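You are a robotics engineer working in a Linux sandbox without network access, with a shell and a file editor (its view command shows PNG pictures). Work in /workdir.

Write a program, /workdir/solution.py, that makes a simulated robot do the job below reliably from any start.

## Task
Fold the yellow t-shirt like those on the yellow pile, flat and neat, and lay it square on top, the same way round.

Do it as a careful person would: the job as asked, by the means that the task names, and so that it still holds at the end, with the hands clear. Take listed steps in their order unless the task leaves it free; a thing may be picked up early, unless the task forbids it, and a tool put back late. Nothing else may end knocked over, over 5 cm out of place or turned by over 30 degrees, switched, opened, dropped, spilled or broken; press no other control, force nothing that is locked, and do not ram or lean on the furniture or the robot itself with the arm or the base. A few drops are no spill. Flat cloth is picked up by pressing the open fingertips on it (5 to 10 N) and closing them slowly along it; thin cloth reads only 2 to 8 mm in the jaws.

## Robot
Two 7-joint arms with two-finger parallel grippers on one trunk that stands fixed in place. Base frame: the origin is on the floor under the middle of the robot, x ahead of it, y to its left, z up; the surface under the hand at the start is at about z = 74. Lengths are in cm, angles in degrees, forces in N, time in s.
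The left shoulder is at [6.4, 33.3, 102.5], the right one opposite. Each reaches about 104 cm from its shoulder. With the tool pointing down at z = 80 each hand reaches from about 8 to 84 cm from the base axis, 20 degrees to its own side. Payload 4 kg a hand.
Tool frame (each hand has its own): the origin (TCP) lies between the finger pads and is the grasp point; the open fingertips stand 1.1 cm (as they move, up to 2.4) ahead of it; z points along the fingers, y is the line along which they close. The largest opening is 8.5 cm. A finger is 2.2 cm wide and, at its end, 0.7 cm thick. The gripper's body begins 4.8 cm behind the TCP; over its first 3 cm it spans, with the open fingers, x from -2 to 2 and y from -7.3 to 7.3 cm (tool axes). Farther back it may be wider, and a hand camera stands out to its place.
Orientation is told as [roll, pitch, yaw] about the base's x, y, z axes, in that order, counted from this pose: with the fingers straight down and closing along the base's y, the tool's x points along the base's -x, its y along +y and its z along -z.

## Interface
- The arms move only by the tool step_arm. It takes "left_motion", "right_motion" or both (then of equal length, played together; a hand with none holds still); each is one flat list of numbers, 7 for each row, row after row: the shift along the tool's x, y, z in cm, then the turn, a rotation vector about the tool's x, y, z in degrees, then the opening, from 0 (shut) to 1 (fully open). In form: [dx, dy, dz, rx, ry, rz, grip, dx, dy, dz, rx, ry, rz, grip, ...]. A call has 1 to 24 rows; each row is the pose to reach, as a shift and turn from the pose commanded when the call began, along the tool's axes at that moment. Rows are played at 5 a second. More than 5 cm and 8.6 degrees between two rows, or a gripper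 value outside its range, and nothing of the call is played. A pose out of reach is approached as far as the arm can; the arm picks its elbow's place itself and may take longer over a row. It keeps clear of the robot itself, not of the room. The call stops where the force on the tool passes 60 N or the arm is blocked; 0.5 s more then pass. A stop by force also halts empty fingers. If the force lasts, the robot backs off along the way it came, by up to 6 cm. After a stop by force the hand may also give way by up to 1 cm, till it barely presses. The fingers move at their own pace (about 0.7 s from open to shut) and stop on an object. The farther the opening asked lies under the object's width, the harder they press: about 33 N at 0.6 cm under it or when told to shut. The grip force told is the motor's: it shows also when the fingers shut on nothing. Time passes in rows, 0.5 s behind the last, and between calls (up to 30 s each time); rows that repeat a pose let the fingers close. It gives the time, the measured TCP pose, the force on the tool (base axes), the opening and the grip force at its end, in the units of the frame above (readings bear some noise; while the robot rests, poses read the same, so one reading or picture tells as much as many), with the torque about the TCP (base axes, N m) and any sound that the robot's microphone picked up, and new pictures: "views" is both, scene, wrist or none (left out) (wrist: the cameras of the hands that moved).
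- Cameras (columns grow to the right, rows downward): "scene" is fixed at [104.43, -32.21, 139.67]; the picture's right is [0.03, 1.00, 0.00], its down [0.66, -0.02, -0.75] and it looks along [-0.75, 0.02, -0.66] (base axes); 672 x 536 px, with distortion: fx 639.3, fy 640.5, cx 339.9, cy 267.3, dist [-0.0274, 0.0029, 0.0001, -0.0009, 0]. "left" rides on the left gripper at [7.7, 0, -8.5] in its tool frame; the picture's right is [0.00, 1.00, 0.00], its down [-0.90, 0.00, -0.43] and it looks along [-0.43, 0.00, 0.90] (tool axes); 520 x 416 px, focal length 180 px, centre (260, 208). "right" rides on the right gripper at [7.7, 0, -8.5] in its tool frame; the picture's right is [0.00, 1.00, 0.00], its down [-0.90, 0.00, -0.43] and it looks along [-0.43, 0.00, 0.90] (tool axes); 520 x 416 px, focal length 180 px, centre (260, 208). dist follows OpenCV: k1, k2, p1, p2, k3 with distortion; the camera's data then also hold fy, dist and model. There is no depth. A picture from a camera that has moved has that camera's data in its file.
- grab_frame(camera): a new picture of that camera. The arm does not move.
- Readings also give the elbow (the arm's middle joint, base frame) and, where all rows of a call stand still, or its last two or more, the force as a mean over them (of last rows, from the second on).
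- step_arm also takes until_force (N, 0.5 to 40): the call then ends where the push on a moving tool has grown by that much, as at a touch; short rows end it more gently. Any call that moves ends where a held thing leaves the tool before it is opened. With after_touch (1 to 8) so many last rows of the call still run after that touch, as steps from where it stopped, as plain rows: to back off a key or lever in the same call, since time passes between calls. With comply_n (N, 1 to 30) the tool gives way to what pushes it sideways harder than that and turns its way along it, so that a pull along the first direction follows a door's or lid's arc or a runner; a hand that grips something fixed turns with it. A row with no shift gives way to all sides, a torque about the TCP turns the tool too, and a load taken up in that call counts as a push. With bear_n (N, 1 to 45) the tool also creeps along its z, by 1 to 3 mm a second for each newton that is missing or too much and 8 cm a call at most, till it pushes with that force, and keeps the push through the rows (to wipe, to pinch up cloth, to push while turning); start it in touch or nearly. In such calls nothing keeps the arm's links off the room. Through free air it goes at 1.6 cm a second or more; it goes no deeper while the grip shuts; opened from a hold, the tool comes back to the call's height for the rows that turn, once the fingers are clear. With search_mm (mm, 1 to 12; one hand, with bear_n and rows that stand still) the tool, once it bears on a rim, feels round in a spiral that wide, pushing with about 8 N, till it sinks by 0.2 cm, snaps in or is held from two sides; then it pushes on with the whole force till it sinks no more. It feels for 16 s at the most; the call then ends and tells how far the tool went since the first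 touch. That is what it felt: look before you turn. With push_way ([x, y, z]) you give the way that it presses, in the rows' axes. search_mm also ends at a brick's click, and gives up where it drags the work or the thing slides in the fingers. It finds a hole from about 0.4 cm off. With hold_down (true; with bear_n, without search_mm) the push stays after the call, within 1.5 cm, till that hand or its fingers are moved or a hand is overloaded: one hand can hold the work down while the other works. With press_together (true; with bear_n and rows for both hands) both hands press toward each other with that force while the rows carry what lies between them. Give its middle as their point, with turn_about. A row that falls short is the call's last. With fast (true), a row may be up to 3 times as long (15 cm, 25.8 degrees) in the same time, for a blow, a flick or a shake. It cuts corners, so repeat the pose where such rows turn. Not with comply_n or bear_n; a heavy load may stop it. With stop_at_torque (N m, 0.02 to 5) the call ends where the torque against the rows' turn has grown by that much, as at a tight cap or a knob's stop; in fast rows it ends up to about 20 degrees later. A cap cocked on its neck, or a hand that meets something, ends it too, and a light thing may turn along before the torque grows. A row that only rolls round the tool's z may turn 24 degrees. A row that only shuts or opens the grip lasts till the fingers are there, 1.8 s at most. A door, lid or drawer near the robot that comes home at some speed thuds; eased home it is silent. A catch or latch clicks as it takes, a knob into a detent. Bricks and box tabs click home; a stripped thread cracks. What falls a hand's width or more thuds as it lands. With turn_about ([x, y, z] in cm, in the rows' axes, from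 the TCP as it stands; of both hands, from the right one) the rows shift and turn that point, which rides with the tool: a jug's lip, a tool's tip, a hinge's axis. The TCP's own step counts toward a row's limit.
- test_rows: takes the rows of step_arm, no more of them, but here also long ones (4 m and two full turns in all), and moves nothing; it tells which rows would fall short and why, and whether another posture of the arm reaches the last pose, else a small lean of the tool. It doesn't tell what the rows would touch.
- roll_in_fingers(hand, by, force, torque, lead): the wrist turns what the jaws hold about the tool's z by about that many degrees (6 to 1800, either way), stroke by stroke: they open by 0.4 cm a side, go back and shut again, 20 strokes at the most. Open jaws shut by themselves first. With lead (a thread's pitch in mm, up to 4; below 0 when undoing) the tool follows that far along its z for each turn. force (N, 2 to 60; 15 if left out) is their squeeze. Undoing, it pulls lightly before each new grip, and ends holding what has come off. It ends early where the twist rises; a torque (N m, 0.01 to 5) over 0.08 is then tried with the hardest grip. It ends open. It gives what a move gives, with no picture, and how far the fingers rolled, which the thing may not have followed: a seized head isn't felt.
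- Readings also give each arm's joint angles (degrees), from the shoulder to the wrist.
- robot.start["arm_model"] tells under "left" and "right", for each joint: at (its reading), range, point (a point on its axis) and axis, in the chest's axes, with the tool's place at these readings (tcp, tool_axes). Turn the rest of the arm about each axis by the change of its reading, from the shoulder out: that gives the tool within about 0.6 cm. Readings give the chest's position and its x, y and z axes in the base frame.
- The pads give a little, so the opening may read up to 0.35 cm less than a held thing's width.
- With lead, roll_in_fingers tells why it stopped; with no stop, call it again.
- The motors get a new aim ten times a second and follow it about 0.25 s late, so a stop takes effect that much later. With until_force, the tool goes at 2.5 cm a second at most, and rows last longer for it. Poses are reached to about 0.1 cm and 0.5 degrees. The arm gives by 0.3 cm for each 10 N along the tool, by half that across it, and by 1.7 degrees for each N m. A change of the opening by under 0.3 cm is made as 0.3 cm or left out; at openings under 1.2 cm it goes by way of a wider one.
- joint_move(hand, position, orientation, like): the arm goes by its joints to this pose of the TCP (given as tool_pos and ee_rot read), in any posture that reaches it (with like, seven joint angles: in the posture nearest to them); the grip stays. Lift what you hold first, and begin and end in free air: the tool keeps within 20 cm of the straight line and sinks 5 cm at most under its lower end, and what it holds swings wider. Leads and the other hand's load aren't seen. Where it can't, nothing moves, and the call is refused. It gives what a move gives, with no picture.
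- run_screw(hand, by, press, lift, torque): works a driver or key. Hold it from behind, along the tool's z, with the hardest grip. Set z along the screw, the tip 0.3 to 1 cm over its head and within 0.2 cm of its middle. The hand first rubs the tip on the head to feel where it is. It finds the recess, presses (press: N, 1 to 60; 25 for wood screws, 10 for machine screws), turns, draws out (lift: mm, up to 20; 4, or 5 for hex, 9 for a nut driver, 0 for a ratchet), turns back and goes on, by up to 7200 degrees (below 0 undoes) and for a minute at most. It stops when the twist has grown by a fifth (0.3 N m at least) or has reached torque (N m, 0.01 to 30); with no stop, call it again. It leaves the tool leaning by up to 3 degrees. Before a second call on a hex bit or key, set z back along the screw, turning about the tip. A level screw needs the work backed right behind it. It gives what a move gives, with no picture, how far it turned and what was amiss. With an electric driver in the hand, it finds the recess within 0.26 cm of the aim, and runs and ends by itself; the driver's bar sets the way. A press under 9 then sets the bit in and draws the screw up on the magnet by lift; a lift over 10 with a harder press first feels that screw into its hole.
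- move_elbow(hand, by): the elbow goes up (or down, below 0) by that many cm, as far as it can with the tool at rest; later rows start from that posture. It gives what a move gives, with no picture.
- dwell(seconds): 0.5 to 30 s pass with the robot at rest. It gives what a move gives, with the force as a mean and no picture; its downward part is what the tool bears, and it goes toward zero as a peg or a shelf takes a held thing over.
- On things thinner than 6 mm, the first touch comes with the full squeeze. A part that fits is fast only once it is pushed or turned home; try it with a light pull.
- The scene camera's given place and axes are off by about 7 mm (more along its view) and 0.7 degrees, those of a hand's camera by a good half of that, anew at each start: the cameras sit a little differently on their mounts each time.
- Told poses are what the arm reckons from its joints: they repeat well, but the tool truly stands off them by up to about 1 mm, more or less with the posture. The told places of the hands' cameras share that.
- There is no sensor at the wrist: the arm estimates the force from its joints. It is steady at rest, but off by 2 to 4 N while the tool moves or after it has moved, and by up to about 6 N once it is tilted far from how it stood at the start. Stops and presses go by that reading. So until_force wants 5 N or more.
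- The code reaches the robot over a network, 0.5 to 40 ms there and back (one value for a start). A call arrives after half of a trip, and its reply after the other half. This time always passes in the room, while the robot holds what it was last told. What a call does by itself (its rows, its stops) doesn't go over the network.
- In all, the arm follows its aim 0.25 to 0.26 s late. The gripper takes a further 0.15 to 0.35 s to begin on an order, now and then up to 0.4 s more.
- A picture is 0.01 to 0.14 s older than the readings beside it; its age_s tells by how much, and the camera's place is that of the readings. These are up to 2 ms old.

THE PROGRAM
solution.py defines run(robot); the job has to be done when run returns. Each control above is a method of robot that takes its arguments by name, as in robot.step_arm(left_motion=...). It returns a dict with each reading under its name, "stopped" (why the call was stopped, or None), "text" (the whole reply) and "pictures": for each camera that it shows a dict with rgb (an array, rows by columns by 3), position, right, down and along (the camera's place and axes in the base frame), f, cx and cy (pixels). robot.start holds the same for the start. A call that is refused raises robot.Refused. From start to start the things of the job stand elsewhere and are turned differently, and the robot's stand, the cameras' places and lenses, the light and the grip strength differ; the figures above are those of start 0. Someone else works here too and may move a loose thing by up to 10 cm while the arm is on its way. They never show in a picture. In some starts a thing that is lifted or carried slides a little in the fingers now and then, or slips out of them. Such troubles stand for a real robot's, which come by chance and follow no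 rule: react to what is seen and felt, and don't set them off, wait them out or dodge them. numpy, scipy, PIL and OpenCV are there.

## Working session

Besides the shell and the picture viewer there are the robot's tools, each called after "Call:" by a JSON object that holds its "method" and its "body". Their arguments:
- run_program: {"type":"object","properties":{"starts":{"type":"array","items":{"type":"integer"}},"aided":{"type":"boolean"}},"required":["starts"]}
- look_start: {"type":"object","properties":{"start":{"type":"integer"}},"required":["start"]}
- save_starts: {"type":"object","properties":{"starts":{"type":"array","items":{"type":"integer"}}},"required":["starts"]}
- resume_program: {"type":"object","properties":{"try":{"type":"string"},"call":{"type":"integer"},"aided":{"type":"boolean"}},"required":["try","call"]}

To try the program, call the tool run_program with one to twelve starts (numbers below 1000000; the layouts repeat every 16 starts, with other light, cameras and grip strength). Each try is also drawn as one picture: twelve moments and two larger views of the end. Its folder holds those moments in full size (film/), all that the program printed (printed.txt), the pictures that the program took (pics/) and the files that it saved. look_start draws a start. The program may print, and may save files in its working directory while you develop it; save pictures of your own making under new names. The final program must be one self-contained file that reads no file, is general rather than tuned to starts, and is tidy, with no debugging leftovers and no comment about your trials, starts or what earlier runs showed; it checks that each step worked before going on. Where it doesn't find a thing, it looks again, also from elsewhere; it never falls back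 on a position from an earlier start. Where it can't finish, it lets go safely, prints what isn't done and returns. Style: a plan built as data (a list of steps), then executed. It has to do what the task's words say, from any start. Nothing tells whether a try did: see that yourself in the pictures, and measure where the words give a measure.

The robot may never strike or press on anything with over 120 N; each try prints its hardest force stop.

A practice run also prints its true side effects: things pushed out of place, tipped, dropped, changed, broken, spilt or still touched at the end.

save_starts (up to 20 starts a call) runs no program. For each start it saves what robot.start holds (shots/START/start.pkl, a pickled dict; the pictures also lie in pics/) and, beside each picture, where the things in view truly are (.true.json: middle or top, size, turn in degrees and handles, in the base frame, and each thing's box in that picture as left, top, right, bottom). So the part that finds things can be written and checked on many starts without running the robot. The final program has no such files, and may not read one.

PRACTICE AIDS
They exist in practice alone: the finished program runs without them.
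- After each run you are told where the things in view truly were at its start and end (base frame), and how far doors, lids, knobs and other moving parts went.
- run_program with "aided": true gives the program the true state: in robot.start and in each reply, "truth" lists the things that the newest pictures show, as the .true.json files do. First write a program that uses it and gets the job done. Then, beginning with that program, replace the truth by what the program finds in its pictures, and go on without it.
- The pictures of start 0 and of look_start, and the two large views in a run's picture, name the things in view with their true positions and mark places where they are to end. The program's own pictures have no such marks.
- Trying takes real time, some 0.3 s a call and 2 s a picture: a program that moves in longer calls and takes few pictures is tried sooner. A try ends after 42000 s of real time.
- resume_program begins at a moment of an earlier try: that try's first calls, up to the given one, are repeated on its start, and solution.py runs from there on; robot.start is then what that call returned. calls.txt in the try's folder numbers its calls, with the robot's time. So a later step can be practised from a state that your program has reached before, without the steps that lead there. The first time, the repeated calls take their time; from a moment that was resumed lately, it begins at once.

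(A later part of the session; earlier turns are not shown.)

```bash
cd /workdir; for s in 22 29 31; do echo "--- $s"; grep -v "truth\|^    [lr]:" runs/009_start$s/log.txt | cut -c1-210; done
```

```text
--- 22
start 13 {'half': 22.2, 'outer': 0, 'inner': 4.2, 'step': 0, 'hsweep': 1.5, 'rest': 2.0, 'lsweep': 0.3, 'rsweep': 1.0}
== map the table t=0.0 call 0
== find the pile t=3.3 call 3
   pile candidates [([44.5, -51.8], [21.5, 22.3], np.float64(0.84)), ([43.5, -54.5], [18.3, 22.5], np.float64(0.15))]
== choose the working place t=13.2 call 9
   PLACES spot [1.0, 23.7] up 85 cost 1.5; pile [33.3, 29.5] up 12 to [37.3, 17.7] own [1.6, -12.3] cost 2.7 lean 24; early 0.0 late 37.9
== clear the working place t=13.2 call 9
   push [1.6, -12.3] from [65.7, -69.1] roll 0 lean 0
[14] pushed, blocked False t=30.7 
== pick up the shirt t=35.3 call 18
   pinch right at [71.5, -27.5, 74.4] head 5 lean -0 shift 0.0 touch (0.09, 0.6) F -1.3 5.4 width 0.46 t=52.9
== draw the shirt out t=52.9 call 26
   pinch left at [77.6, -19.4, 74.9] head -37 lean 31 shift 0.0 touch (-0.01, 1.5) F -1.5 3.8 width 0.27 t=76.9
== open the shirt out t=76.9 call 36
   tauten 39.1 -> 48.9 taut False F [-1.0, -1.0, 1.4] [3.6, 4.7, -1.6] w 0.3 0.49
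   best frame cost 0.8
[40] laid, turn 72 t=90.0 
   corner [-6.5, 4.7] 26.7
   pinch right at [56.4, -39.7, 74.4] head -7 lean -1 shift 0.0 touch (0.07, 0.3) F -2.4 4.6 width 0.19 t=101.4
== lay the shirt by its hem t=101.4 call 49
   tauten 25.3 -> 30.1 taut True F [-1.3, -2.2, -0.2] [1.4, 3.3, -1.8] w 0.27 0.19
[53] laid, turn 70 t=115.2 
== spread the shirt face up t=119.0 call 55
[57] t=122.3 FLAT top 0.67 max 1.4 low 1.45 wrinkles 0.12 area 1278 print 74 at [-0.1, 25.7] middle [0.8, 23.7] turn -4
   next by hem False costs 2.0 -1.6 grips [[-12.6, 36.1], [12.4, 37.9]]
   pinch left at [78.2, -15.7, 74.9] head -54 lean 30 shift 1.3 touch (-0.2, 1.8) F -0.7 3.1 width 0.19 t=136.1
   pinch right at [94.6, -34.5, 74.9] head -11 lean 32 shift 0.5 touch (0.16, -0.4) F -0.4 4.9 width 0.27 t=136.1
   tauten 25.5 -> 27.9 taut True F [1.0, -0.1, 0.6] [0.2, 2.8, -1.3] w 0.19 0.27
[66] laid, turn -4 t=150.0 
[69] t=155.6 FLAT top 0.28 max 1.0 low 0.38 wrinkles 0.08 area 1413 print 86 at [-0.8, 26.2] middle [-1.8, 24.0] turn -6
== fold the shirt in half t=155.6 call 70
   best frame cost 2.2
   HALVED at [10.8, 30.8] up 60
   pinch left at [64.9, -20.3, 74.6] head -49 lean 14 shift 0.2 touch (-0.01, 0.4) F -0.4 6.5 width 0.34 t=170.2
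   pinch right at [80.8, -43.5, 74.5] head -49 lean 10 shift 0.2 touch (0.15, 1.7) F -1.0 3.6 width 0.3 t=170.2
   tauten 28.0 -> 31.5 taut True F [2.9, 0.5, -0.5] [-0.3, 4.2, -1.9] w 0.34 0.3
[78] laid, turn -21 t=178.9 
[81] t=184.3 HALVED near 22.8 far [45.9, 45.4, 45.0, 44.9] sides [15.7, 17.9] crooked 0.07 wrinkles 0.08 print 78
== bring the pile in reach of both hands t=184.3 call 82
== take the halved shirt t=186.6 call 85
[87] t=188.7 HALVED near 22.9 far [46.0, 45.5, 45.2, 45.0] sides [15.8, 17.9] crooked 0.05 wrinkles 0.08 print 78
   pinch left at [57.9, -39.5, 75.3] head -25 lean 40 shift 1.0 touch (-0.08, 2.5) F -0.7 3.5 width 0.49 t=202.6
   pinch right at [73.6, -35.0, 74.7] head 15 lean 10 shift 0.0 touch (-0.04, -0.2) F -2.2 4.4 width 0.27 t=202.6
== fold the shirt's sides onto the pile t=202.6 call 93
   held at [[-8.8, 26.1], [-8.4, 41.5]] middle 34.2
[97] hanging t=206.9 
[101] zig t=210.6 
[102] laid, turn -46 t=213.5 
== check the shirt on the pile t=216.4 call 105
[107] t=219.1 ON PILE x [-12.1, 9.7] y [-11.3, 11.0] half [9.5, 11.7] print off -0.6 -0.2 wrinkles 0.14 overlap [-0.9, 1.1]
== put the pile back t=219.1 call 109
   push [-1.6, 11.8] from [29.9, -47.6] roll 30 lean 9
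[114] pushed, blocked False t=234.5 
END 237.0 []
--- 29
start 7 {'half': 22.1, 'outer': 0.4, 'inner': 3.3, 'step': 0.7, 'hsweep': 1.5, 'rest': 1.6, 'lsweep': 0.3, 'rsweep': 3.0}
== map the table t=0.0 call 0
== find the pile t=2.9 call 3
   pile candidates [([38.8, -63.4], [19.1, 22.7], np.float64(0.19))]
== choose the working place t=11.9 call 9
   PLACES spot [5.4, 21.8] up 80 cost 1.2; pile [46.5, 33.0] up 4 to [46.3, 21.2] own [-0.9, -11.8] cost 3.0 lean 34; early 0.0 late 0.5
== clear the working place t=11.9 call 9
   push [-0.9, -11.8] from [58.9, -81.0] roll 0 lean 0
[14] pushed, blocked False t=27.0 
== pick up the shirt t=29.8 call 18
   pinch right at [74.7, -33.1, 74.4] head 0 lean 0 shift 0.0 touch (-0.11, 2.7) F 1.1 6.1 width 0.32 t=46.4
== draw the shirt out t=46.4 call 26
   pinch left at [67.6, -21.9, 74.7] head -42 lean 20 shift 0.0 touch (0.02, 2.5) F 0.7 6.1 width 0.25 t=64.7
== open the shirt out t=64.7 call 36
   tauten 33.0 -> 44.7 taut False F [-2.0, -2.7, -0.8] [5.0, 2.2, 0.6] w 0.29 0.32
   best frame cost 0.5
[40] laid, turn 55 t=76.9 
   corner [-12.7, 7.2] 26.8
   pinch right at [50.4, -32.7, 74.4] head 1 lean 0 shift 0.0 touch (-0.1, 3.1) F 0.6 8.1 width 0.25 t=95.5
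== lay the shirt by its hem t=95.5 call 49
   tauten 26.0 -> 30.5 taut True F [-1.3, 1.1, 1.6] [3.0, 1.8, 0.1] w 0.25 0.25
[53] laid, turn 77 t=108.9 
== spread the shirt face up t=111.9 call 55
[57] t=114.9 FLAT top 0.49 max 1.5 low 0.35 wrinkles 0.29 area 1396 print 73 at [-0.3, 26.2] middle [0.4, 22.5] turn -2
   next by hem False costs 2.0 -1.8 grips [[-13.1, 35.9], [13.0, 38.2]]
   pinch left at [73.2, -16.1, 74.9] head -56 lean 30 shift 1.3 touch (-0.11, 1.5) F 0.3 4.7 width 0.29 t=125.1
   pinch right at [89.9, -36.2, 74.8] head -32 lean 26 shift 1.1 touch (-0.15, 3.0) F 1.1 5.2 width 0.29 t=125.1
   tauten 26.6 -> 30.7 taut True F [4.1, -2.4, -1.2] [-3.1, 4.4, 2.2] w 0.29 0.29
[66] laid, turn -5 t=138.2 
[69] t=143.8 FLAT top 0.28 max 0.6 low 0.39 wrinkles 0.28 area 1439 print 74 at [0.1, 27.2] middle [-2.8, 24.5] turn -1
   next by hem True costs -2.0 2.2 grips [[-13.3, 2.0], [13.1, 2.0]]
   pinch left at [44.5, -31.3, 74.4] head -55 lean 8 shift 1.3 touch (0.01, 3.2) F -1.0 6.1 width 0.22 t=152.4
   pinch right at [59.5, -52.5, 74.4] head -55 lean 0 shift 1.1 touch (-0.04, 2.1) F 1.3 6.1 width 0.22 t=152.4
   tauten 26.0 -> 31.8 taut True F [2.1, -2.2, -0.3] [-2.8, 3.4, 1.5] w 0.22 0.22
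[78] laid, turn 1 t=165.4 
[81] t=171.6 FLAT top 0.25 max 0.7 low 0.41 wrinkles 0.18 area 1409 print 83 at [-0.4, 26.4] middle [-0.2, 22.6] turn -3
== fold the shirt in half t=171.6 call 82
   best frame cost 1.7
   HALVED at [9.6, 23.2] up 25
   pinch left at [61.3, -22.0, 74.5] head -39 lean 12 shift 0.5 touch (-0.07, 1.6) F 0.6 6.2 width 0.29 t=182.1
   pinch right at [76.4, -45.6, 74.4] head -39 lean 2 shift 0.5 touch (-0.11, 1.9) F 0.2 5.4 width 0.32 t=182.1
   tauten 27.7 -> 30.7 taut True F [3.8, -1.6, 0.8] [-1.1, 1.5, 0.4] w 0.29 0.32
[91] laid, turn -54 t=192.4 
[94] t=198.0 HALVED near 22.3 far [44.8, 45.0, 44.2, 41.5] sides [15.8, 17.0] crooked 0.06 wrinkles 0.10 print 79
== bring the pile in reach of both hands t=198.0 call 95
== take the halved shirt t=200.0 call 98
[100] t=202.1 HALVED near 22.2 far [44.7, 45.0, 44.2, 41.4] sides [15.8, 17.0] crooked 0.04 wrinkles 0.11 print 79
   pinch left at [58.6, -25.1, 75.1] head -18 lean 30 shift 0.0 touch (-0.16, 0.7) F -1.8 4.3 width 0.29 t=215.6
   pinch right at [75.3, -31.0, 74.4] head 73 lean 10 shift 2.9 touch (-0.29, 2.0) F 0.2 6.6 width 0.58 t=215.6
== fold the shirt's sides onto the pile t=215.6 call 106
   held at [[-8.4, 24.7], [-8.1, 39.6]] middle 33.6
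[110] hanging t=220.3 
[114] zig t=223.9 
[115] laid, turn -18 t=227.4 
== check the shirt on the pile t=230.1 call 118
[120] t=233.1 ON PILE x [-11.3, 10.2] y [-12.8, 10.5] half [9.5, 11.8] print off -0.1 -0.2 wrinkles 0.50 overlap [-0.0, -0.2]
== put the pile back t=233.1 call 122
   push [0.9, 11.4] from [27.1, -54.2] roll -15 lean 10
[127] pushed, blocked False t=246.9 
END 250.0 []
--- 31
start 0 {'half': 21.9, 'outer': 0.3, 'inner': 2.8, 'step': 0.45, 'hsweep': 0.3, 'rest': 1.6, 'lsweep': 0.3, 'rsweep': 3.0}
== map the table t=0.0 call 0
== find the pile t=3.9 call 3
   pile candidates [([63.0, -39.6], [18.8, 25.0], np.float64(0.75)), ([63.3, -42.3], [18.4, 22.7], np.float64(0.25))]
== choose the working place t=13.0 call 9
   PLACES spot [1.6, 22.5] up 80 cost 1.2; pile [18.1, 33.9] up -30 to [37.6, 17.2] own [25.3, -4.7] cost 3.7 lean 28; early 0.0 late 56.3
== clear the working place t=13.0 call 9
   push [25.3, -4.7] from [78.5, -50.5] roll 0 lean 0
[15] pushed, blocked False t=34.4 
== pick up the shirt t=36.9 call 19
   pinch right at [79.1, -6.6, 74.5] head 20 lean 12 shift 0.0 touch (0.12, 1.4) F -0.7 2.9 width 0.23 t=48.6
== draw the shirt out t=48.6 call 27
   pinch left at [79.4, -21.5, 75.0] head -37 lean 36 shift 0.0 touch (0.08, 2.3) F -0.6 5.9 width 0.27 t=71.7
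== open the shirt out t=71.7 call 37
   tauten 40.0 -> 48.6 taut False F [-2.6, -2.4, -1.0] [3.6, 5.2, -1.6] w 0.27 0.23
   best frame cost 0.6
[41] laid, turn 66 t=83.3 
   corner [-14.4, 14.8] 22.5
   pinch right at [58.5, -26.4, 75.0] head 7 lean 36 shift 0.0 touch (-0.06, 0.0) F 1.7 9.2 width 0.27 t=104.9
== lay the shirt by its hem t=104.9 call 50
   tauten 20.9 -> 25.8 taut True F [-3.2, -4.4, 0.2] [4.4, 3.9, 0.5] w 0.27 0.27
[54] laid, turn 81 t=119.1 
== spread the shirt face up t=123.2 call 56
[58] t=126.5 FLAT top 0.71 max 1.4 low 1.55 wrinkles 0.12 area 1244 print 85 at [-0.1, 25.2] middle [0.1, 21.8] turn -2
   next by hem False costs 3.0 -1.8 grips [[-12.9, 36.2], [11.2, 38.1]]
   pinch left at [75.2, -16.3, 74.9] head -57 lean 30 shift 1.3 touch (-0.07, 1.2) F 0.3 4.2 width 0.23 t=137.2
   pinch right at [90.1, -35.3, 74.8] head -31 lean 26 shift 0.9 touch (0.05, 1.7) F 0.6 4.6 width 0.23 t=137.2
   tauten 24.4 -> 27.0 taut True F [2.0, -3.5, 0.1] [1.9, 7.8, 1.7] w 0.23 0.23
[67] laid, turn -5 t=150.0 
[70] t=155.2 FLAT top 0.26 max 0.9 low 0.48 wrinkles 0.10 area 1472 print 84 at [-0.4, 26.4] middle [-1.3, 23.5] turn -5
== fold the shirt in half t=155.2 call 71
   best frame cost 2.7
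   HALVED at [0.2, 15.4] up 5
   pinch left at [63.9, -20.3, 74.6] head -36 lean 14 shift 0.7 touch (0.0, 0.0) F -0.1 3.7 width 0.34 t=167.9
   pinch right at [77.8, -44.8, 74.4] head -35 lean 4 shift 0.7 touch (0.08, 2.5) F 0.9 5.3 width 0.46 t=167.9
   tauten 27.5 -> 31.3 taut True F [2.1, -3.8, -1.8] [0.4, 7.5, 2.2] w 0.34 0.46
[80] laid, turn -73 t=178.8 
[83] t=183.8 HALVED near 21.0 far [41.9, 42.1, 43.6, 41.6] sides [15.9, 16.3] crooked 0.10 wrinkles 0.04 print 81
== bring the pile in reach of both hands t=183.8 call 84
== take the halved shirt t=185.2 call 87
[89] t=187.3 HALVED near 21.0 far [41.8, 42.2, 43.6, 41.6] sides [15.9, 16.4] crooked 0.09 wrinkles 0.04 print 83
   pinch left at [65.0, -12.5, 75.0] head -42 lean 20 shift 0.0 touch (-0.07, 0.6) F 0.3 4.3 width 0.3 t=201.2
   pinch right at [77.3, -24.6, 74.4] head 49 lean 6 shift 1.6 touch (0.15, 3.6) F -0.4 5.3 width 0.34 t=201.2
== fold the shirt's sides onto the pile t=201.2 call 95
   held at [[-8.4, 23.7], [-7.7, 39.3]] middle 32.5
[99] hanging t=206.2 
[103] zig t=209.8 
[104] laid, turn -33 t=212.6 
== check the shirt on the pile t=215.9 call 107
[109] t=219.1 ON PILE x [-11.0, 9.9] y [-12.4, 10.9] half [9.4, 11.8] print off -1.3 0.3 wrinkles 0.29 overlap [-0.9, -0.2]
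== put the pile back t=219.1 call 111
   push [-25.2, 2.7] from [28.5, -59.2] roll 0 lean 10
[117] pushed, blocked False t=240.1 
END 242.4 []
```

```bash
cd /workdir; cat dev/vs.py dev/ann.py dev/sheet2.py dev/load.py; ls runs | tr '\n' ' '; ls runs/009_start22 | head -40; nproc
```

```text
import sys,glob,cv2,numpy as np,os
def tile(ims,cols,out='/workdir/pics/v.png'):
    h=max(i.shape[0] for i in ims); w=max(i.shape[1] for i in ims)
    ims=[np.pad(i,((0,h-i.shape[0]),(0,w-i.shape[1]),(0,0))) for i in ims]
    while len(ims)%cols: ims.append(ims[0]*0)
    cv2.imwrite(out,np.vstack([np.hstack(ims[i:i+cols]) for i in range(0,len(ims),cols)]))
b,ks,kinds=sys.argv[1],sys.argv[2].split(','),sys.argv[3].split(',')
cols=int(sys.argv[4]) if len(sys.argv)>4 else 6
ims=[]
for k in ks:
    for f in sorted(glob.glob(f'/workdir/runs/{b}_start{k}/v*.png')):
        if f[:-4].split('_')[-1] in kinds:
            im=cv2.imread(f); cv2.putText(im,k+' '+os.path.basename(f)[1:-4],(3,14),0,.5,(255,255,255),1); ims.append(im)
tile(ims,cols,sys.argv[5] if len(sys.argv)>5 else '/workdir/pics/v.png'); print(len(ims))
# usage: ann.py BATCH starts kinds cols [scale] : ortho views with true corners (logged in the spot frame)
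exec(open('/workdir/dev/load.py').read())
import re,ast
ims=[]
for k in sys.argv[2].split(','):
    d=f'/workdir/runs/{sys.argv[1]}_start{k}'
    T=[l for l in open(d+'/log.txt') if l.startswith('   truth')]
    fs=[f for f in sorted(glob.glob(d+'/v*.png')) if not f.endswith('pile.png')]
    for f,l in zip(fs,T):
        if f[:-4].split('_')[-1] not in sys.argv[3].split(','): continue
        own=ast.literal_eval(re.search(r'own (\[\[.*?\]\])',l).group(1)); neck=ast.literal_eval(re.search(r'neck (\[\[.*?\]\])',l).group(1)); im=cv2.imread(f)
        for p,t in zip(own+neck,('h','H','S','s','n')):
            q=(int((p[0]+32)*5),int((54-p[1]-20*('stacked' in f))*5)); cv2.circle(im,q,2,(0,0,255),-1); cv2.putText(im,t,(q[0]+3,q[1]),0,.5,(0,0,200),1)
        cv2.putText(im,k+' '+os.path.basename(f)[1:-4],(3,14),0,.5,(255,255,255),1)
        if 'tail' in f and len(sys.argv)>5: im=cv2.resize(im[:170,40:210],(320,320),interpolation=cv2.INTER_CUBIC); cv2.putText(im,k,(3,14),0,.5,(255,255,255),1)
        ims.append(im)
tile(ims,int(sys.argv[4]))
# usage: sheet2.py RUN firstcall lastcall [cols] [cams]  -> pictures taken in that range of calls
exec(open('/workdir/dev/load.py').read())
d='/workdir/runs/'+sys.argv[1]; a,b=int(sys.argv[2]),int(sys.argv[3]); cols=int(sys.argv[4]) if len(sys.argv)>4 else 3
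cams=sys.argv[5].split(',') if len(sys.argv)>5 else ['scene','left','right']
G=[int(l.split()[0]) for l in open(d+'/calls.txt') if 'grab_frame' in l]; P=sorted(glob.glob(d+'/pics/*.png'))[3:]
ims=[]
for c,f in zip(G,P):
    if a<=c<=b and f[:-4].split('_')[-1] in cams:
        im=cv2.imread(f); im=cv2.resize(im,(620,496)); cv2.putText(im,f'{c} '+os.path.basename(f),(4,18),0,.6,(255,255,255),2); ims.append(im)
tile(ims,cols); print(len(ims))
import json,glob,os,sys,pickle
os.makedirs('/tmp/mr',exist_ok=True); _c=os.getcwd(); os.chdir('/tmp/mr')
for _f in ('a_head','b_arm','c_see'): exec(open(f'/workdir/dev/{_f}.py').read())
os.chdir(_c)
def loadcam(f):
    c=json.load(open(f[:-4]+'.json')); c={k:(np.array(v) if isinstance(v,list) else v) for k,v in c.items()}
    c['rgb']=cv2.imread(f)[...,::-1].copy(); return c
def pics(run): return sorted(glob.glob(f'/workdir/runs/{run}/pics/*.png'))
def starts(k): return [loadcam(f'/workdir/shots/{k}/pics/000_{c}.png') for c in ('scene','left','right')]
def tile(ims,cols,out='/workdir/pics/v.png'):
    h=max(i.shape[0] for i in ims); w=max(i.shape[1] for i in ims)
    ims=[np.pad(i,((0,h-i.shape[0]),(0,w-i.shape[1]),(0,0))) for i in ims]
    while len(ims)%cols: ims.append(ims[0]*0)
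    cv2.imwrite(out,np.vstack([np.hstack(ims[i:i+cols]) for i in range(0,len(ims),cols)]))
def picture_of(d,call):
    G=[int(l.split()[0]) for l in open(d+'/calls.txt') if 'grab_frame' in l]
    return sorted(glob.glob(d+'/pics/*.png'))[3+G.index(call)]
002_start10 003_start10 003_start11 003_start2 003_start3 004_start1 004_start10 004_start11 004_start12 004_start13 004_start14 004_start2 004_start3 004_start4 004_start7 004_start8 004_start9 005_start0 005_start1 005_start10 005_start13 005_start15 005_start2 005_start3 005_start4 005_start5 005_start6 005_start8 005_start9 006_start1 006_start10 006_start11 006_start12 006_start13 006_start14 006_start2 006_start3 006_start4 006_start5 006_start7 006_start8 007_start1 008_start2 009_start16 009_start17 009_start18 009_start19 009_start21 009_start22 009_start24 009_start25 009_start26 009_start29 009_start30 009_start31 010_start2 010_start3 010_start5 010_start8 011_start2 011_start3 011_start5 011_start8 calls.txt
film
film.png
log.txt
map.png
pics
printed.txt
solution.py
v009_pile.png
v018_pile.png
v020_tip.png
v030_tail.png
v043_corner.png
v057_flat.png
v069_flat.png
v081_halved.png
v084_pile.png
v087_halved.png
v107_pile.png
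v107_stacked.png
v118_pile.png
2
```

```bash
cd /workdir; for s in 16 17 18 19 21 24 25 26 30; do echo "--- $s"; grep "SETBACK\|FLAT\|HALVED n\|next by\|^== \(pick\|draw\|open\|lay\|fold\)\|tauten\|corner \[" runs/009_start$s/log.txt | cut -c1-130 | sed 's/ F \[.*\] w/ w/; s/ call [0-9]*//'; done
```

```text
--- 16
== pick up the shirt t=13.3
== draw the shirt out t=31.2
== open the shirt out t=53.5
   tauten 38.9 -> 48.4 taut False w 0.28 0.32
   corner [-13.8, 13.7] 23.6
== lay the shirt by its hem t=83.2
   tauten 21.8 -> 28.0 taut True w 0.28 0.2
[48] t=104.3 FLAT top 1.06 max 2.5 low 2.26 wrinkles 0.34 area 1174 print 71 at [-0.3, 25.0] middle [-3.2, 18.5] turn -1
   next by hem False costs 3.1 0.1 grips [[-5.0, 39.8], [12.0, 38.1]]
   tauten 17.0 -> 18.9 taut True w 0.28 0.32
[60] t=138.1 FLAT top 1.25 max 5.9 low 2.45 wrinkles 0.30 area 1156 print 70 at [-1.3, 26.9] middle [-0.9, 21.8] turn 11
   next by hem True costs -0.9 3.9 grips [[-13.2, 2.4], [6.8, 4.6]]
   tauten 19.3 -> 27.0 taut True w 0.24 0.2
[72] t=171.7 FLAT top 0.35 max 1.3 low 0.42 wrinkles 0.31 area 1366 print 86 at [1.2, 26.0] middle [1.5, 20.8] turn -5
   next by hem False costs 2.0 -1.7 grips [[-13.1, 36.0], [13.1, 38.2]]
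   tauten 26.7 -> 31.0 taut True w 0.36 0.24
[84] t=199.3 FLAT top 0.21 max 0.7 low 0.36 wrinkles 0.18 area 1447 print 89 at [0.8, 26.4] middle [-2.4, 24.4] turn -3
== fold the shirt in half t=199.3
   tauten 27.8 -> 31.7 taut True w 0.24 0.4
[97] t=228.0 HALVED near 20.0 far [40.8, 42.8, 41.9, 39.2] sides [16.9, 14.8] crooked 0.03 wrinkles 0.11 print 88
   SETBACK the halves do not lie neatly on each other
[102] t=234.8 FLAT top 2.15 max 4.0 low 12.42 wrinkles 0.23 area 787 print 88 at [1.3, 22.7] middle [-17.4, 17.8] turn -75
   next by hem False costs 2.0 -1.8 grips [[-12.9, 34.8], [11.9, 33.9]]
   tauten 23.7 -> 31.3 taut True w 0.52 0.0
   SETBACK the cloth has slipped from the fingers
--- 17
== pick up the shirt t=31.7
== draw the shirt out t=43.7
== open the shirt out t=65.8
   tauten 39.1 -> 48.5 taut False w 0.27 0.23
   corner [-10.3, 11.4] 23.1
== lay the shirt by its hem t=95.0
   tauten 21.4 -> 26.8 taut True w 0.23 0.21
[57] t=117.8 FLAT top 1.30 max 2.4 low 2.42 wrinkles 0.41 area 1125 print 59 at [-3.3, 24.5] middle [-2.6, 17.4] turn -14
   next by hem False costs 2.0 0.1 grips [[-5.0, 40.2], [11.9, 36.4]]
   tauten 17.1 -> 26.3 taut True w 0.21 0.36
[69] t=151.7 FLAT top 0.97 max 2.8 low 2.49 wrinkles 0.30 area 1124 print 72 at [-0.8, 25.2] middle [-1.8, 21.6] turn 7
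   next by hem True costs -1.5 2.6 grips [[-8.8, 2.8], [13.2, 8.1]]
   tauten 22.4 -> 28.2 taut True w 0.27 0.23
[81] t=180.6 FLAT top 0.86 max 2.2 low 1.95 wrinkles 0.44 area 1175 print 78 at [1.8, 27.3] middle [0.7, 19.6] turn -7
   next by hem False costs 2.0 0.5 grips [[-6.4, 40.0], [9.3, 38.4]]
   tauten 16.2 -> 20.0 taut True w 0.36 0.27
[93] t=214.6 FLAT top 0.90 max 3.2 low 2.93 wrinkles 0.40 area 1096 print 71 at [0.0, 28.1] middle [-0.9, 21.8] turn -11
   next by hem True costs -0.5 2.8 grips [[-4.8, 0.9], [12.7, 7.8]]
   tauten 18.2 -> 20.6 taut True w 0.27 0.21
[105] t=246.4 FLAT top 1.03 max 2.4 low 2.41 wrinkles 0.58 area 1092 print 32 at [-0.0, 27.0] middle [0.9, 20.4] turn -13
   next by hem False costs 2.9 -0.4 grips [[-11.3, 38.5], [7.9, 40.0]]
   tauten 19.4 -> 22.9 taut True w 0.27 0.32
[117] t=275.6 FLAT top 1.16 max 2.7 low 2.44 wrinkles 0.43 area 1120 print 56 at [0.8, 27.3] middle [-1.7, 22.3] turn -0
   SETBACK the shirt does not come to lie flat
--- 18
== pick up the shirt t=32.6
== draw the shirt out t=42.6
== open the shirt out t=61.2
   tauten 39.7 -> 48.2 taut True w 0.24 0.2
   SETBACK an arm fell short
== draw the shirt out t=73.7
   SETBACK an arm fell short
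== draw the shirt out t=78.9
   SETBACK an arm fell short
== draw the shirt out t=84.4
   SETBACK an arm fell short
== draw the shirt out t=89.6
   SETBACK an arm fell short
== draw the shirt out t=94.8
   SETBACK an arm fell short
== draw the shirt out t=100.0
   SETBACK an arm fell short
--- 19
== pick up the shirt t=37.6
== draw the shirt out t=54.6
== open the shirt out t=77.7
   tauten 37.9 -> 48.9 taut False w 0.29 0.21
   SETBACK an arm fell short
== draw the shirt out t=90.2
   SETBACK an arm fell short
== draw the shirt out t=95.4
   SETBACK an arm fell short
== draw the shirt out t=100.8
   SETBACK an arm fell short
== draw the shirt out t=106.3
   SETBACK an arm fell short
== draw the shirt out t=111.5
   SETBACK an arm fell short
== draw the shirt out t=117.0
   SETBACK an arm fell short
--- 21
== pick up the shirt t=47.1
== draw the shirt out t=65.7
== open the shirt out t=87.5
   tauten 37.6 -> 47.2 taut True w 0.44 0.2
   corner [-13.9, 15.3] 18.7
== lay the shirt by its hem t=124.3
   tauten 17.2 -> 21.9 taut True w 0.4 0.35
   SETBACK stopped in row 7 (left hand): the held thing left the tool; the commanded pose is now the measured one
== draw the shirt out t=142.8
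== open the shirt out t=165.0
   tauten 40.9 -> 48.8 taut False w 0.44 0.15
   corner [-7.7, -0.9] 31.4
   SETBACK an arm fell short
== pick up the shirt t=189.1
== draw the shirt out t=206.3
== open the shirt out t=224.4
   tauten 38.4 -> 46.6 taut True w 0.44 0.33
   corner [-2.4, 9.6] 25.9
== lay the shirt by its hem t=250.3
   tauten 25.5 -> 30.3 taut True w 0.44 0.44
[124] t=270.9 FLAT top 3.99 max 8.3 low 4.57 wrinkles 0.61 area 690 print 54 at [-3.9, 24.4] middle [4.8, 15.1] turn -11
   SETBACK the shirt does not come to lie flat
--- 24
== pick up the shirt t=35.6
== draw the shirt out t=45.4
== open the shirt out t=63.0
   tauten 36.2 -> 47.8 taut False w 0.32 0.24
   corner [-16.0, 23.0] 23.9
== lay the shirt by its hem t=93.4
   tauten 22.3 -> 26.4 taut True w 0.27 0.19
[57] t=114.1 FLAT top 1.19 max 2.9 low 3.17 wrinkles 0.56 area 1035 print 6 at [0.1, 22.5] middle [1.0, 21.6] turn -11
   next by hem False costs 74.4 62.6 grips [[8.8, 39.1], [-8.1, 38.5]]
   SETBACK the shirt does not come to lie flat
== pick up the shirt t=121.6
== draw the shirt out t=137.4
== open the shirt out t=158.0
   tauten 37.3 -> 45.5 taut True w 0.35 0.24
   corner [-12.8, 24.3] 20.6
== lay the shirt by its hem t=187.6
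   tauten 18.5 -> 21.6 taut True w 0.35 0.24
   SETBACK an arm fell short
== pick up the shirt t=211.2
== draw the shirt out t=228.5
== open the shirt out t=247.1
   tauten 36.4 -> 48.0 taut False w 0.24 0.51
   corner [-2.3, 11.0] 33.5
== lay the shirt by its hem t=279.8
   tauten 33.4 -> 37.7 taut True w 0.19 0.24
[139] t=301.3 FLAT top 1.84 max 4.8 low 5.70 wrinkles 0.44 area 880 print 1 at [1.8, 24.1] middle [0.8, 15.3] turn -69
   SETBACK the shirt does not come to lie flat
--- 25
== pick up the shirt t=50.9
== draw the shirt out t=66.9
== open the shirt out t=89.0
   tauten 36.7 -> 45.8 taut True w 0.52 0.48
   corner [-13.9, 13.5] 23.3
== lay the shirt by its hem t=116.0
   tauten 21.7 -> 25.2 taut True w 0.32 0.24
[66] t=135.4 FLAT top 0.98 max 2.3 low 1.44 wrinkles 0.12 area 1224 print 72 at [-0.9, 25.3] middle [0.0, 21.7] turn -7
   next by hem False costs 2.5 0.3 grips [[-7.1, 39.5], [12.3, 37.9]]
   tauten 20.0 -> 24.9 taut True w 0.24 0.24
   SETBACK the cloth has slipped from the fingers
== pick up the shirt t=171.0
== draw the shirt out t=188.0
== open the shirt out t=205.0
   tauten 34.0 -> 40.9 taut True w 0.36 0.32
   corner [-14.2, 9.9] 26.1
== lay the shirt by its hem t=230.2
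   tauten 24.6 -> 29.6 taut True w 0.36 0.28
[119] t=251.1 FLAT top 1.60 max 3.9 low 5.77 wrinkles 0.26 area 860 print 0 at [-1.1, 23.2] middle [-8.0, 14.1] turn -52
   SETBACK the shirt does not come to lie flat
--- 26
== pick up the shirt t=13.9
== draw the shirt out t=29.6
== open the shirt out t=52.1
   tauten 37.6 -> 43.6 taut True w 0.28 0.28
   corner [-17.3, 18.4] 21.5
== lay the shirt by its hem t=76.4
   tauten 19.6 -> 24.4 taut True w 0.28 0.33
[48] t=97.4 FLAT top 0.79 max 2.7 low 3.34 wrinkles 0.32 area 1088 print 85 at [-1.1, 24.6] middle [-1.3, 19.7] turn -22
   next by hem False costs 3.8 0.5 grips [[-9.5, 37.9], [9.9, 39.1]]
   tauten 17.9 -> 21.3 taut True w 0.25 0.28
[65] t=137.0 FLAT top 0.97 max 4.2 low 2.13 wrinkles 0.27 area 1189 print 89 at [0.9, 26.6] middle [-3.1, 22.9] turn 11
   next by hem True costs 0.1 4.9 grips [[-9.5, 2.0], [11.1, 4.2]]
   tauten 20.7 -> 26.0 taut True w 0.35 0.45
[77] t=179.1 FLAT top 0.29 max 0.8 low 0.62 wrinkles 0.10 area 1368 print 89 at [-0.3, 27.1] middle [1.2, 21.8] turn -3
== fold the shirt in half t=179.1
   tauten 27.3 -> 31.1 taut True w 0.35 0.47
[90] t=210.5 HALVED near 20.3 far [40.9, 41.5, 41.3, 39.6] sides [15.4, 16.5] crooked 0.12 wrinkles 0.03 print 92
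   SETBACK the halves do not lie neatly on each other
[95] t=217.7 FLAT top 3.41 max 5.3 low 5.70 wrinkles 0.12 area 744 print 60 at [-3.3, 23.5] middle [-12.1, 20.9] turn 1
   next by hem True costs 5.9 6.5 grips [[-6.1, 7.9], [4.8, 5.1]]
   SETBACK the shirt does not come to lie flat
== pick up the shirt t=224.7
== draw the shirt out t=239.9
== open the shirt out t=256.7
   tauten 30.1 -> 41.5 taut False w 0.33 0.35
   corner [-12.0, 18.4] 21.1
== lay the shirt by its hem t=280.4
   tauten 20.7 -> 25.5 taut True w 0.33 0.2
[137] t=299.9 FLAT top 4.32 max 9.4 low 2.95 wrinkles 0.18 area 763 print 0 at [1.7, 18.8] middle [1.4, 22.8] turn 6
   SETBACK the shirt does not come to lie flat
--- 30
== pick up the shirt t=13.0
== draw the shirt out t=29.4
== open the shirt out t=53.1
   tauten 37.2 -> 47.7 taut True w 0.53 0.25
   SETBACK an arm fell short
== pick up the shirt t=70.2
== draw the shirt out t=97.7
== open the shirt out t=120.4
   tauten 41.7 -> 48.9 taut False w 0.39 0.25
   corner [-13.6, 10.2] 24.3
== lay the shirt by its hem t=144.6
   tauten 23.2 -> 29.7 taut True w 0.39 0.45
   SETBACK stopped in row 19 (left hand): the held thing left the tool; the commanded pose is now the measured one
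== draw the shirt out t=157.6
== open the shirt out t=178.1
   tauten 33.2 -> 44.6 taut False w 0.53 0.39
   corner [-5.1, 6.0] 26.6
== lay the shirt by its hem t=208.0
   tauten 25.5 -> 34.4 taut True w 0.39 0.36
[105] t=228.2 FLAT top 2.29 max 5.8 low 4.14 wrinkles 0.25 area 838 print 0 at [-0.8, 22.3] middle [-0.1, 16.4] turn 13
   next by hem False costs 134.3 83.0 grips [[5.8, 40.6], [-4.9, 37.4]]
   SETBACK the shirt does not come to lie flat
== pick up the shirt t=235.3
== draw the shirt out t=250.8
== open the shirt out t=273.2
   tauten 39.3 -> 48.8 taut False w 0.25 0.25
   corner [-4.8, 6.6] 29.9
== lay the shirt by its hem t=304.7
   tauten 29.6 -> 38.1 taut True w 0.25 0.36
[147] t=325.6 FLAT top 1.11 max 4.8 low 2.34 wrinkles 0.24 area 1239 print 49 at [0.0, 29.7] middle [-4.6, 17.6] turn -82
   SETBACK the shirt does not come to lie flat
```

```bash
cd /workdir; python3 dev/vs.py 009 22,29,31 flat,halved,stacked 6
```

```text
16
```

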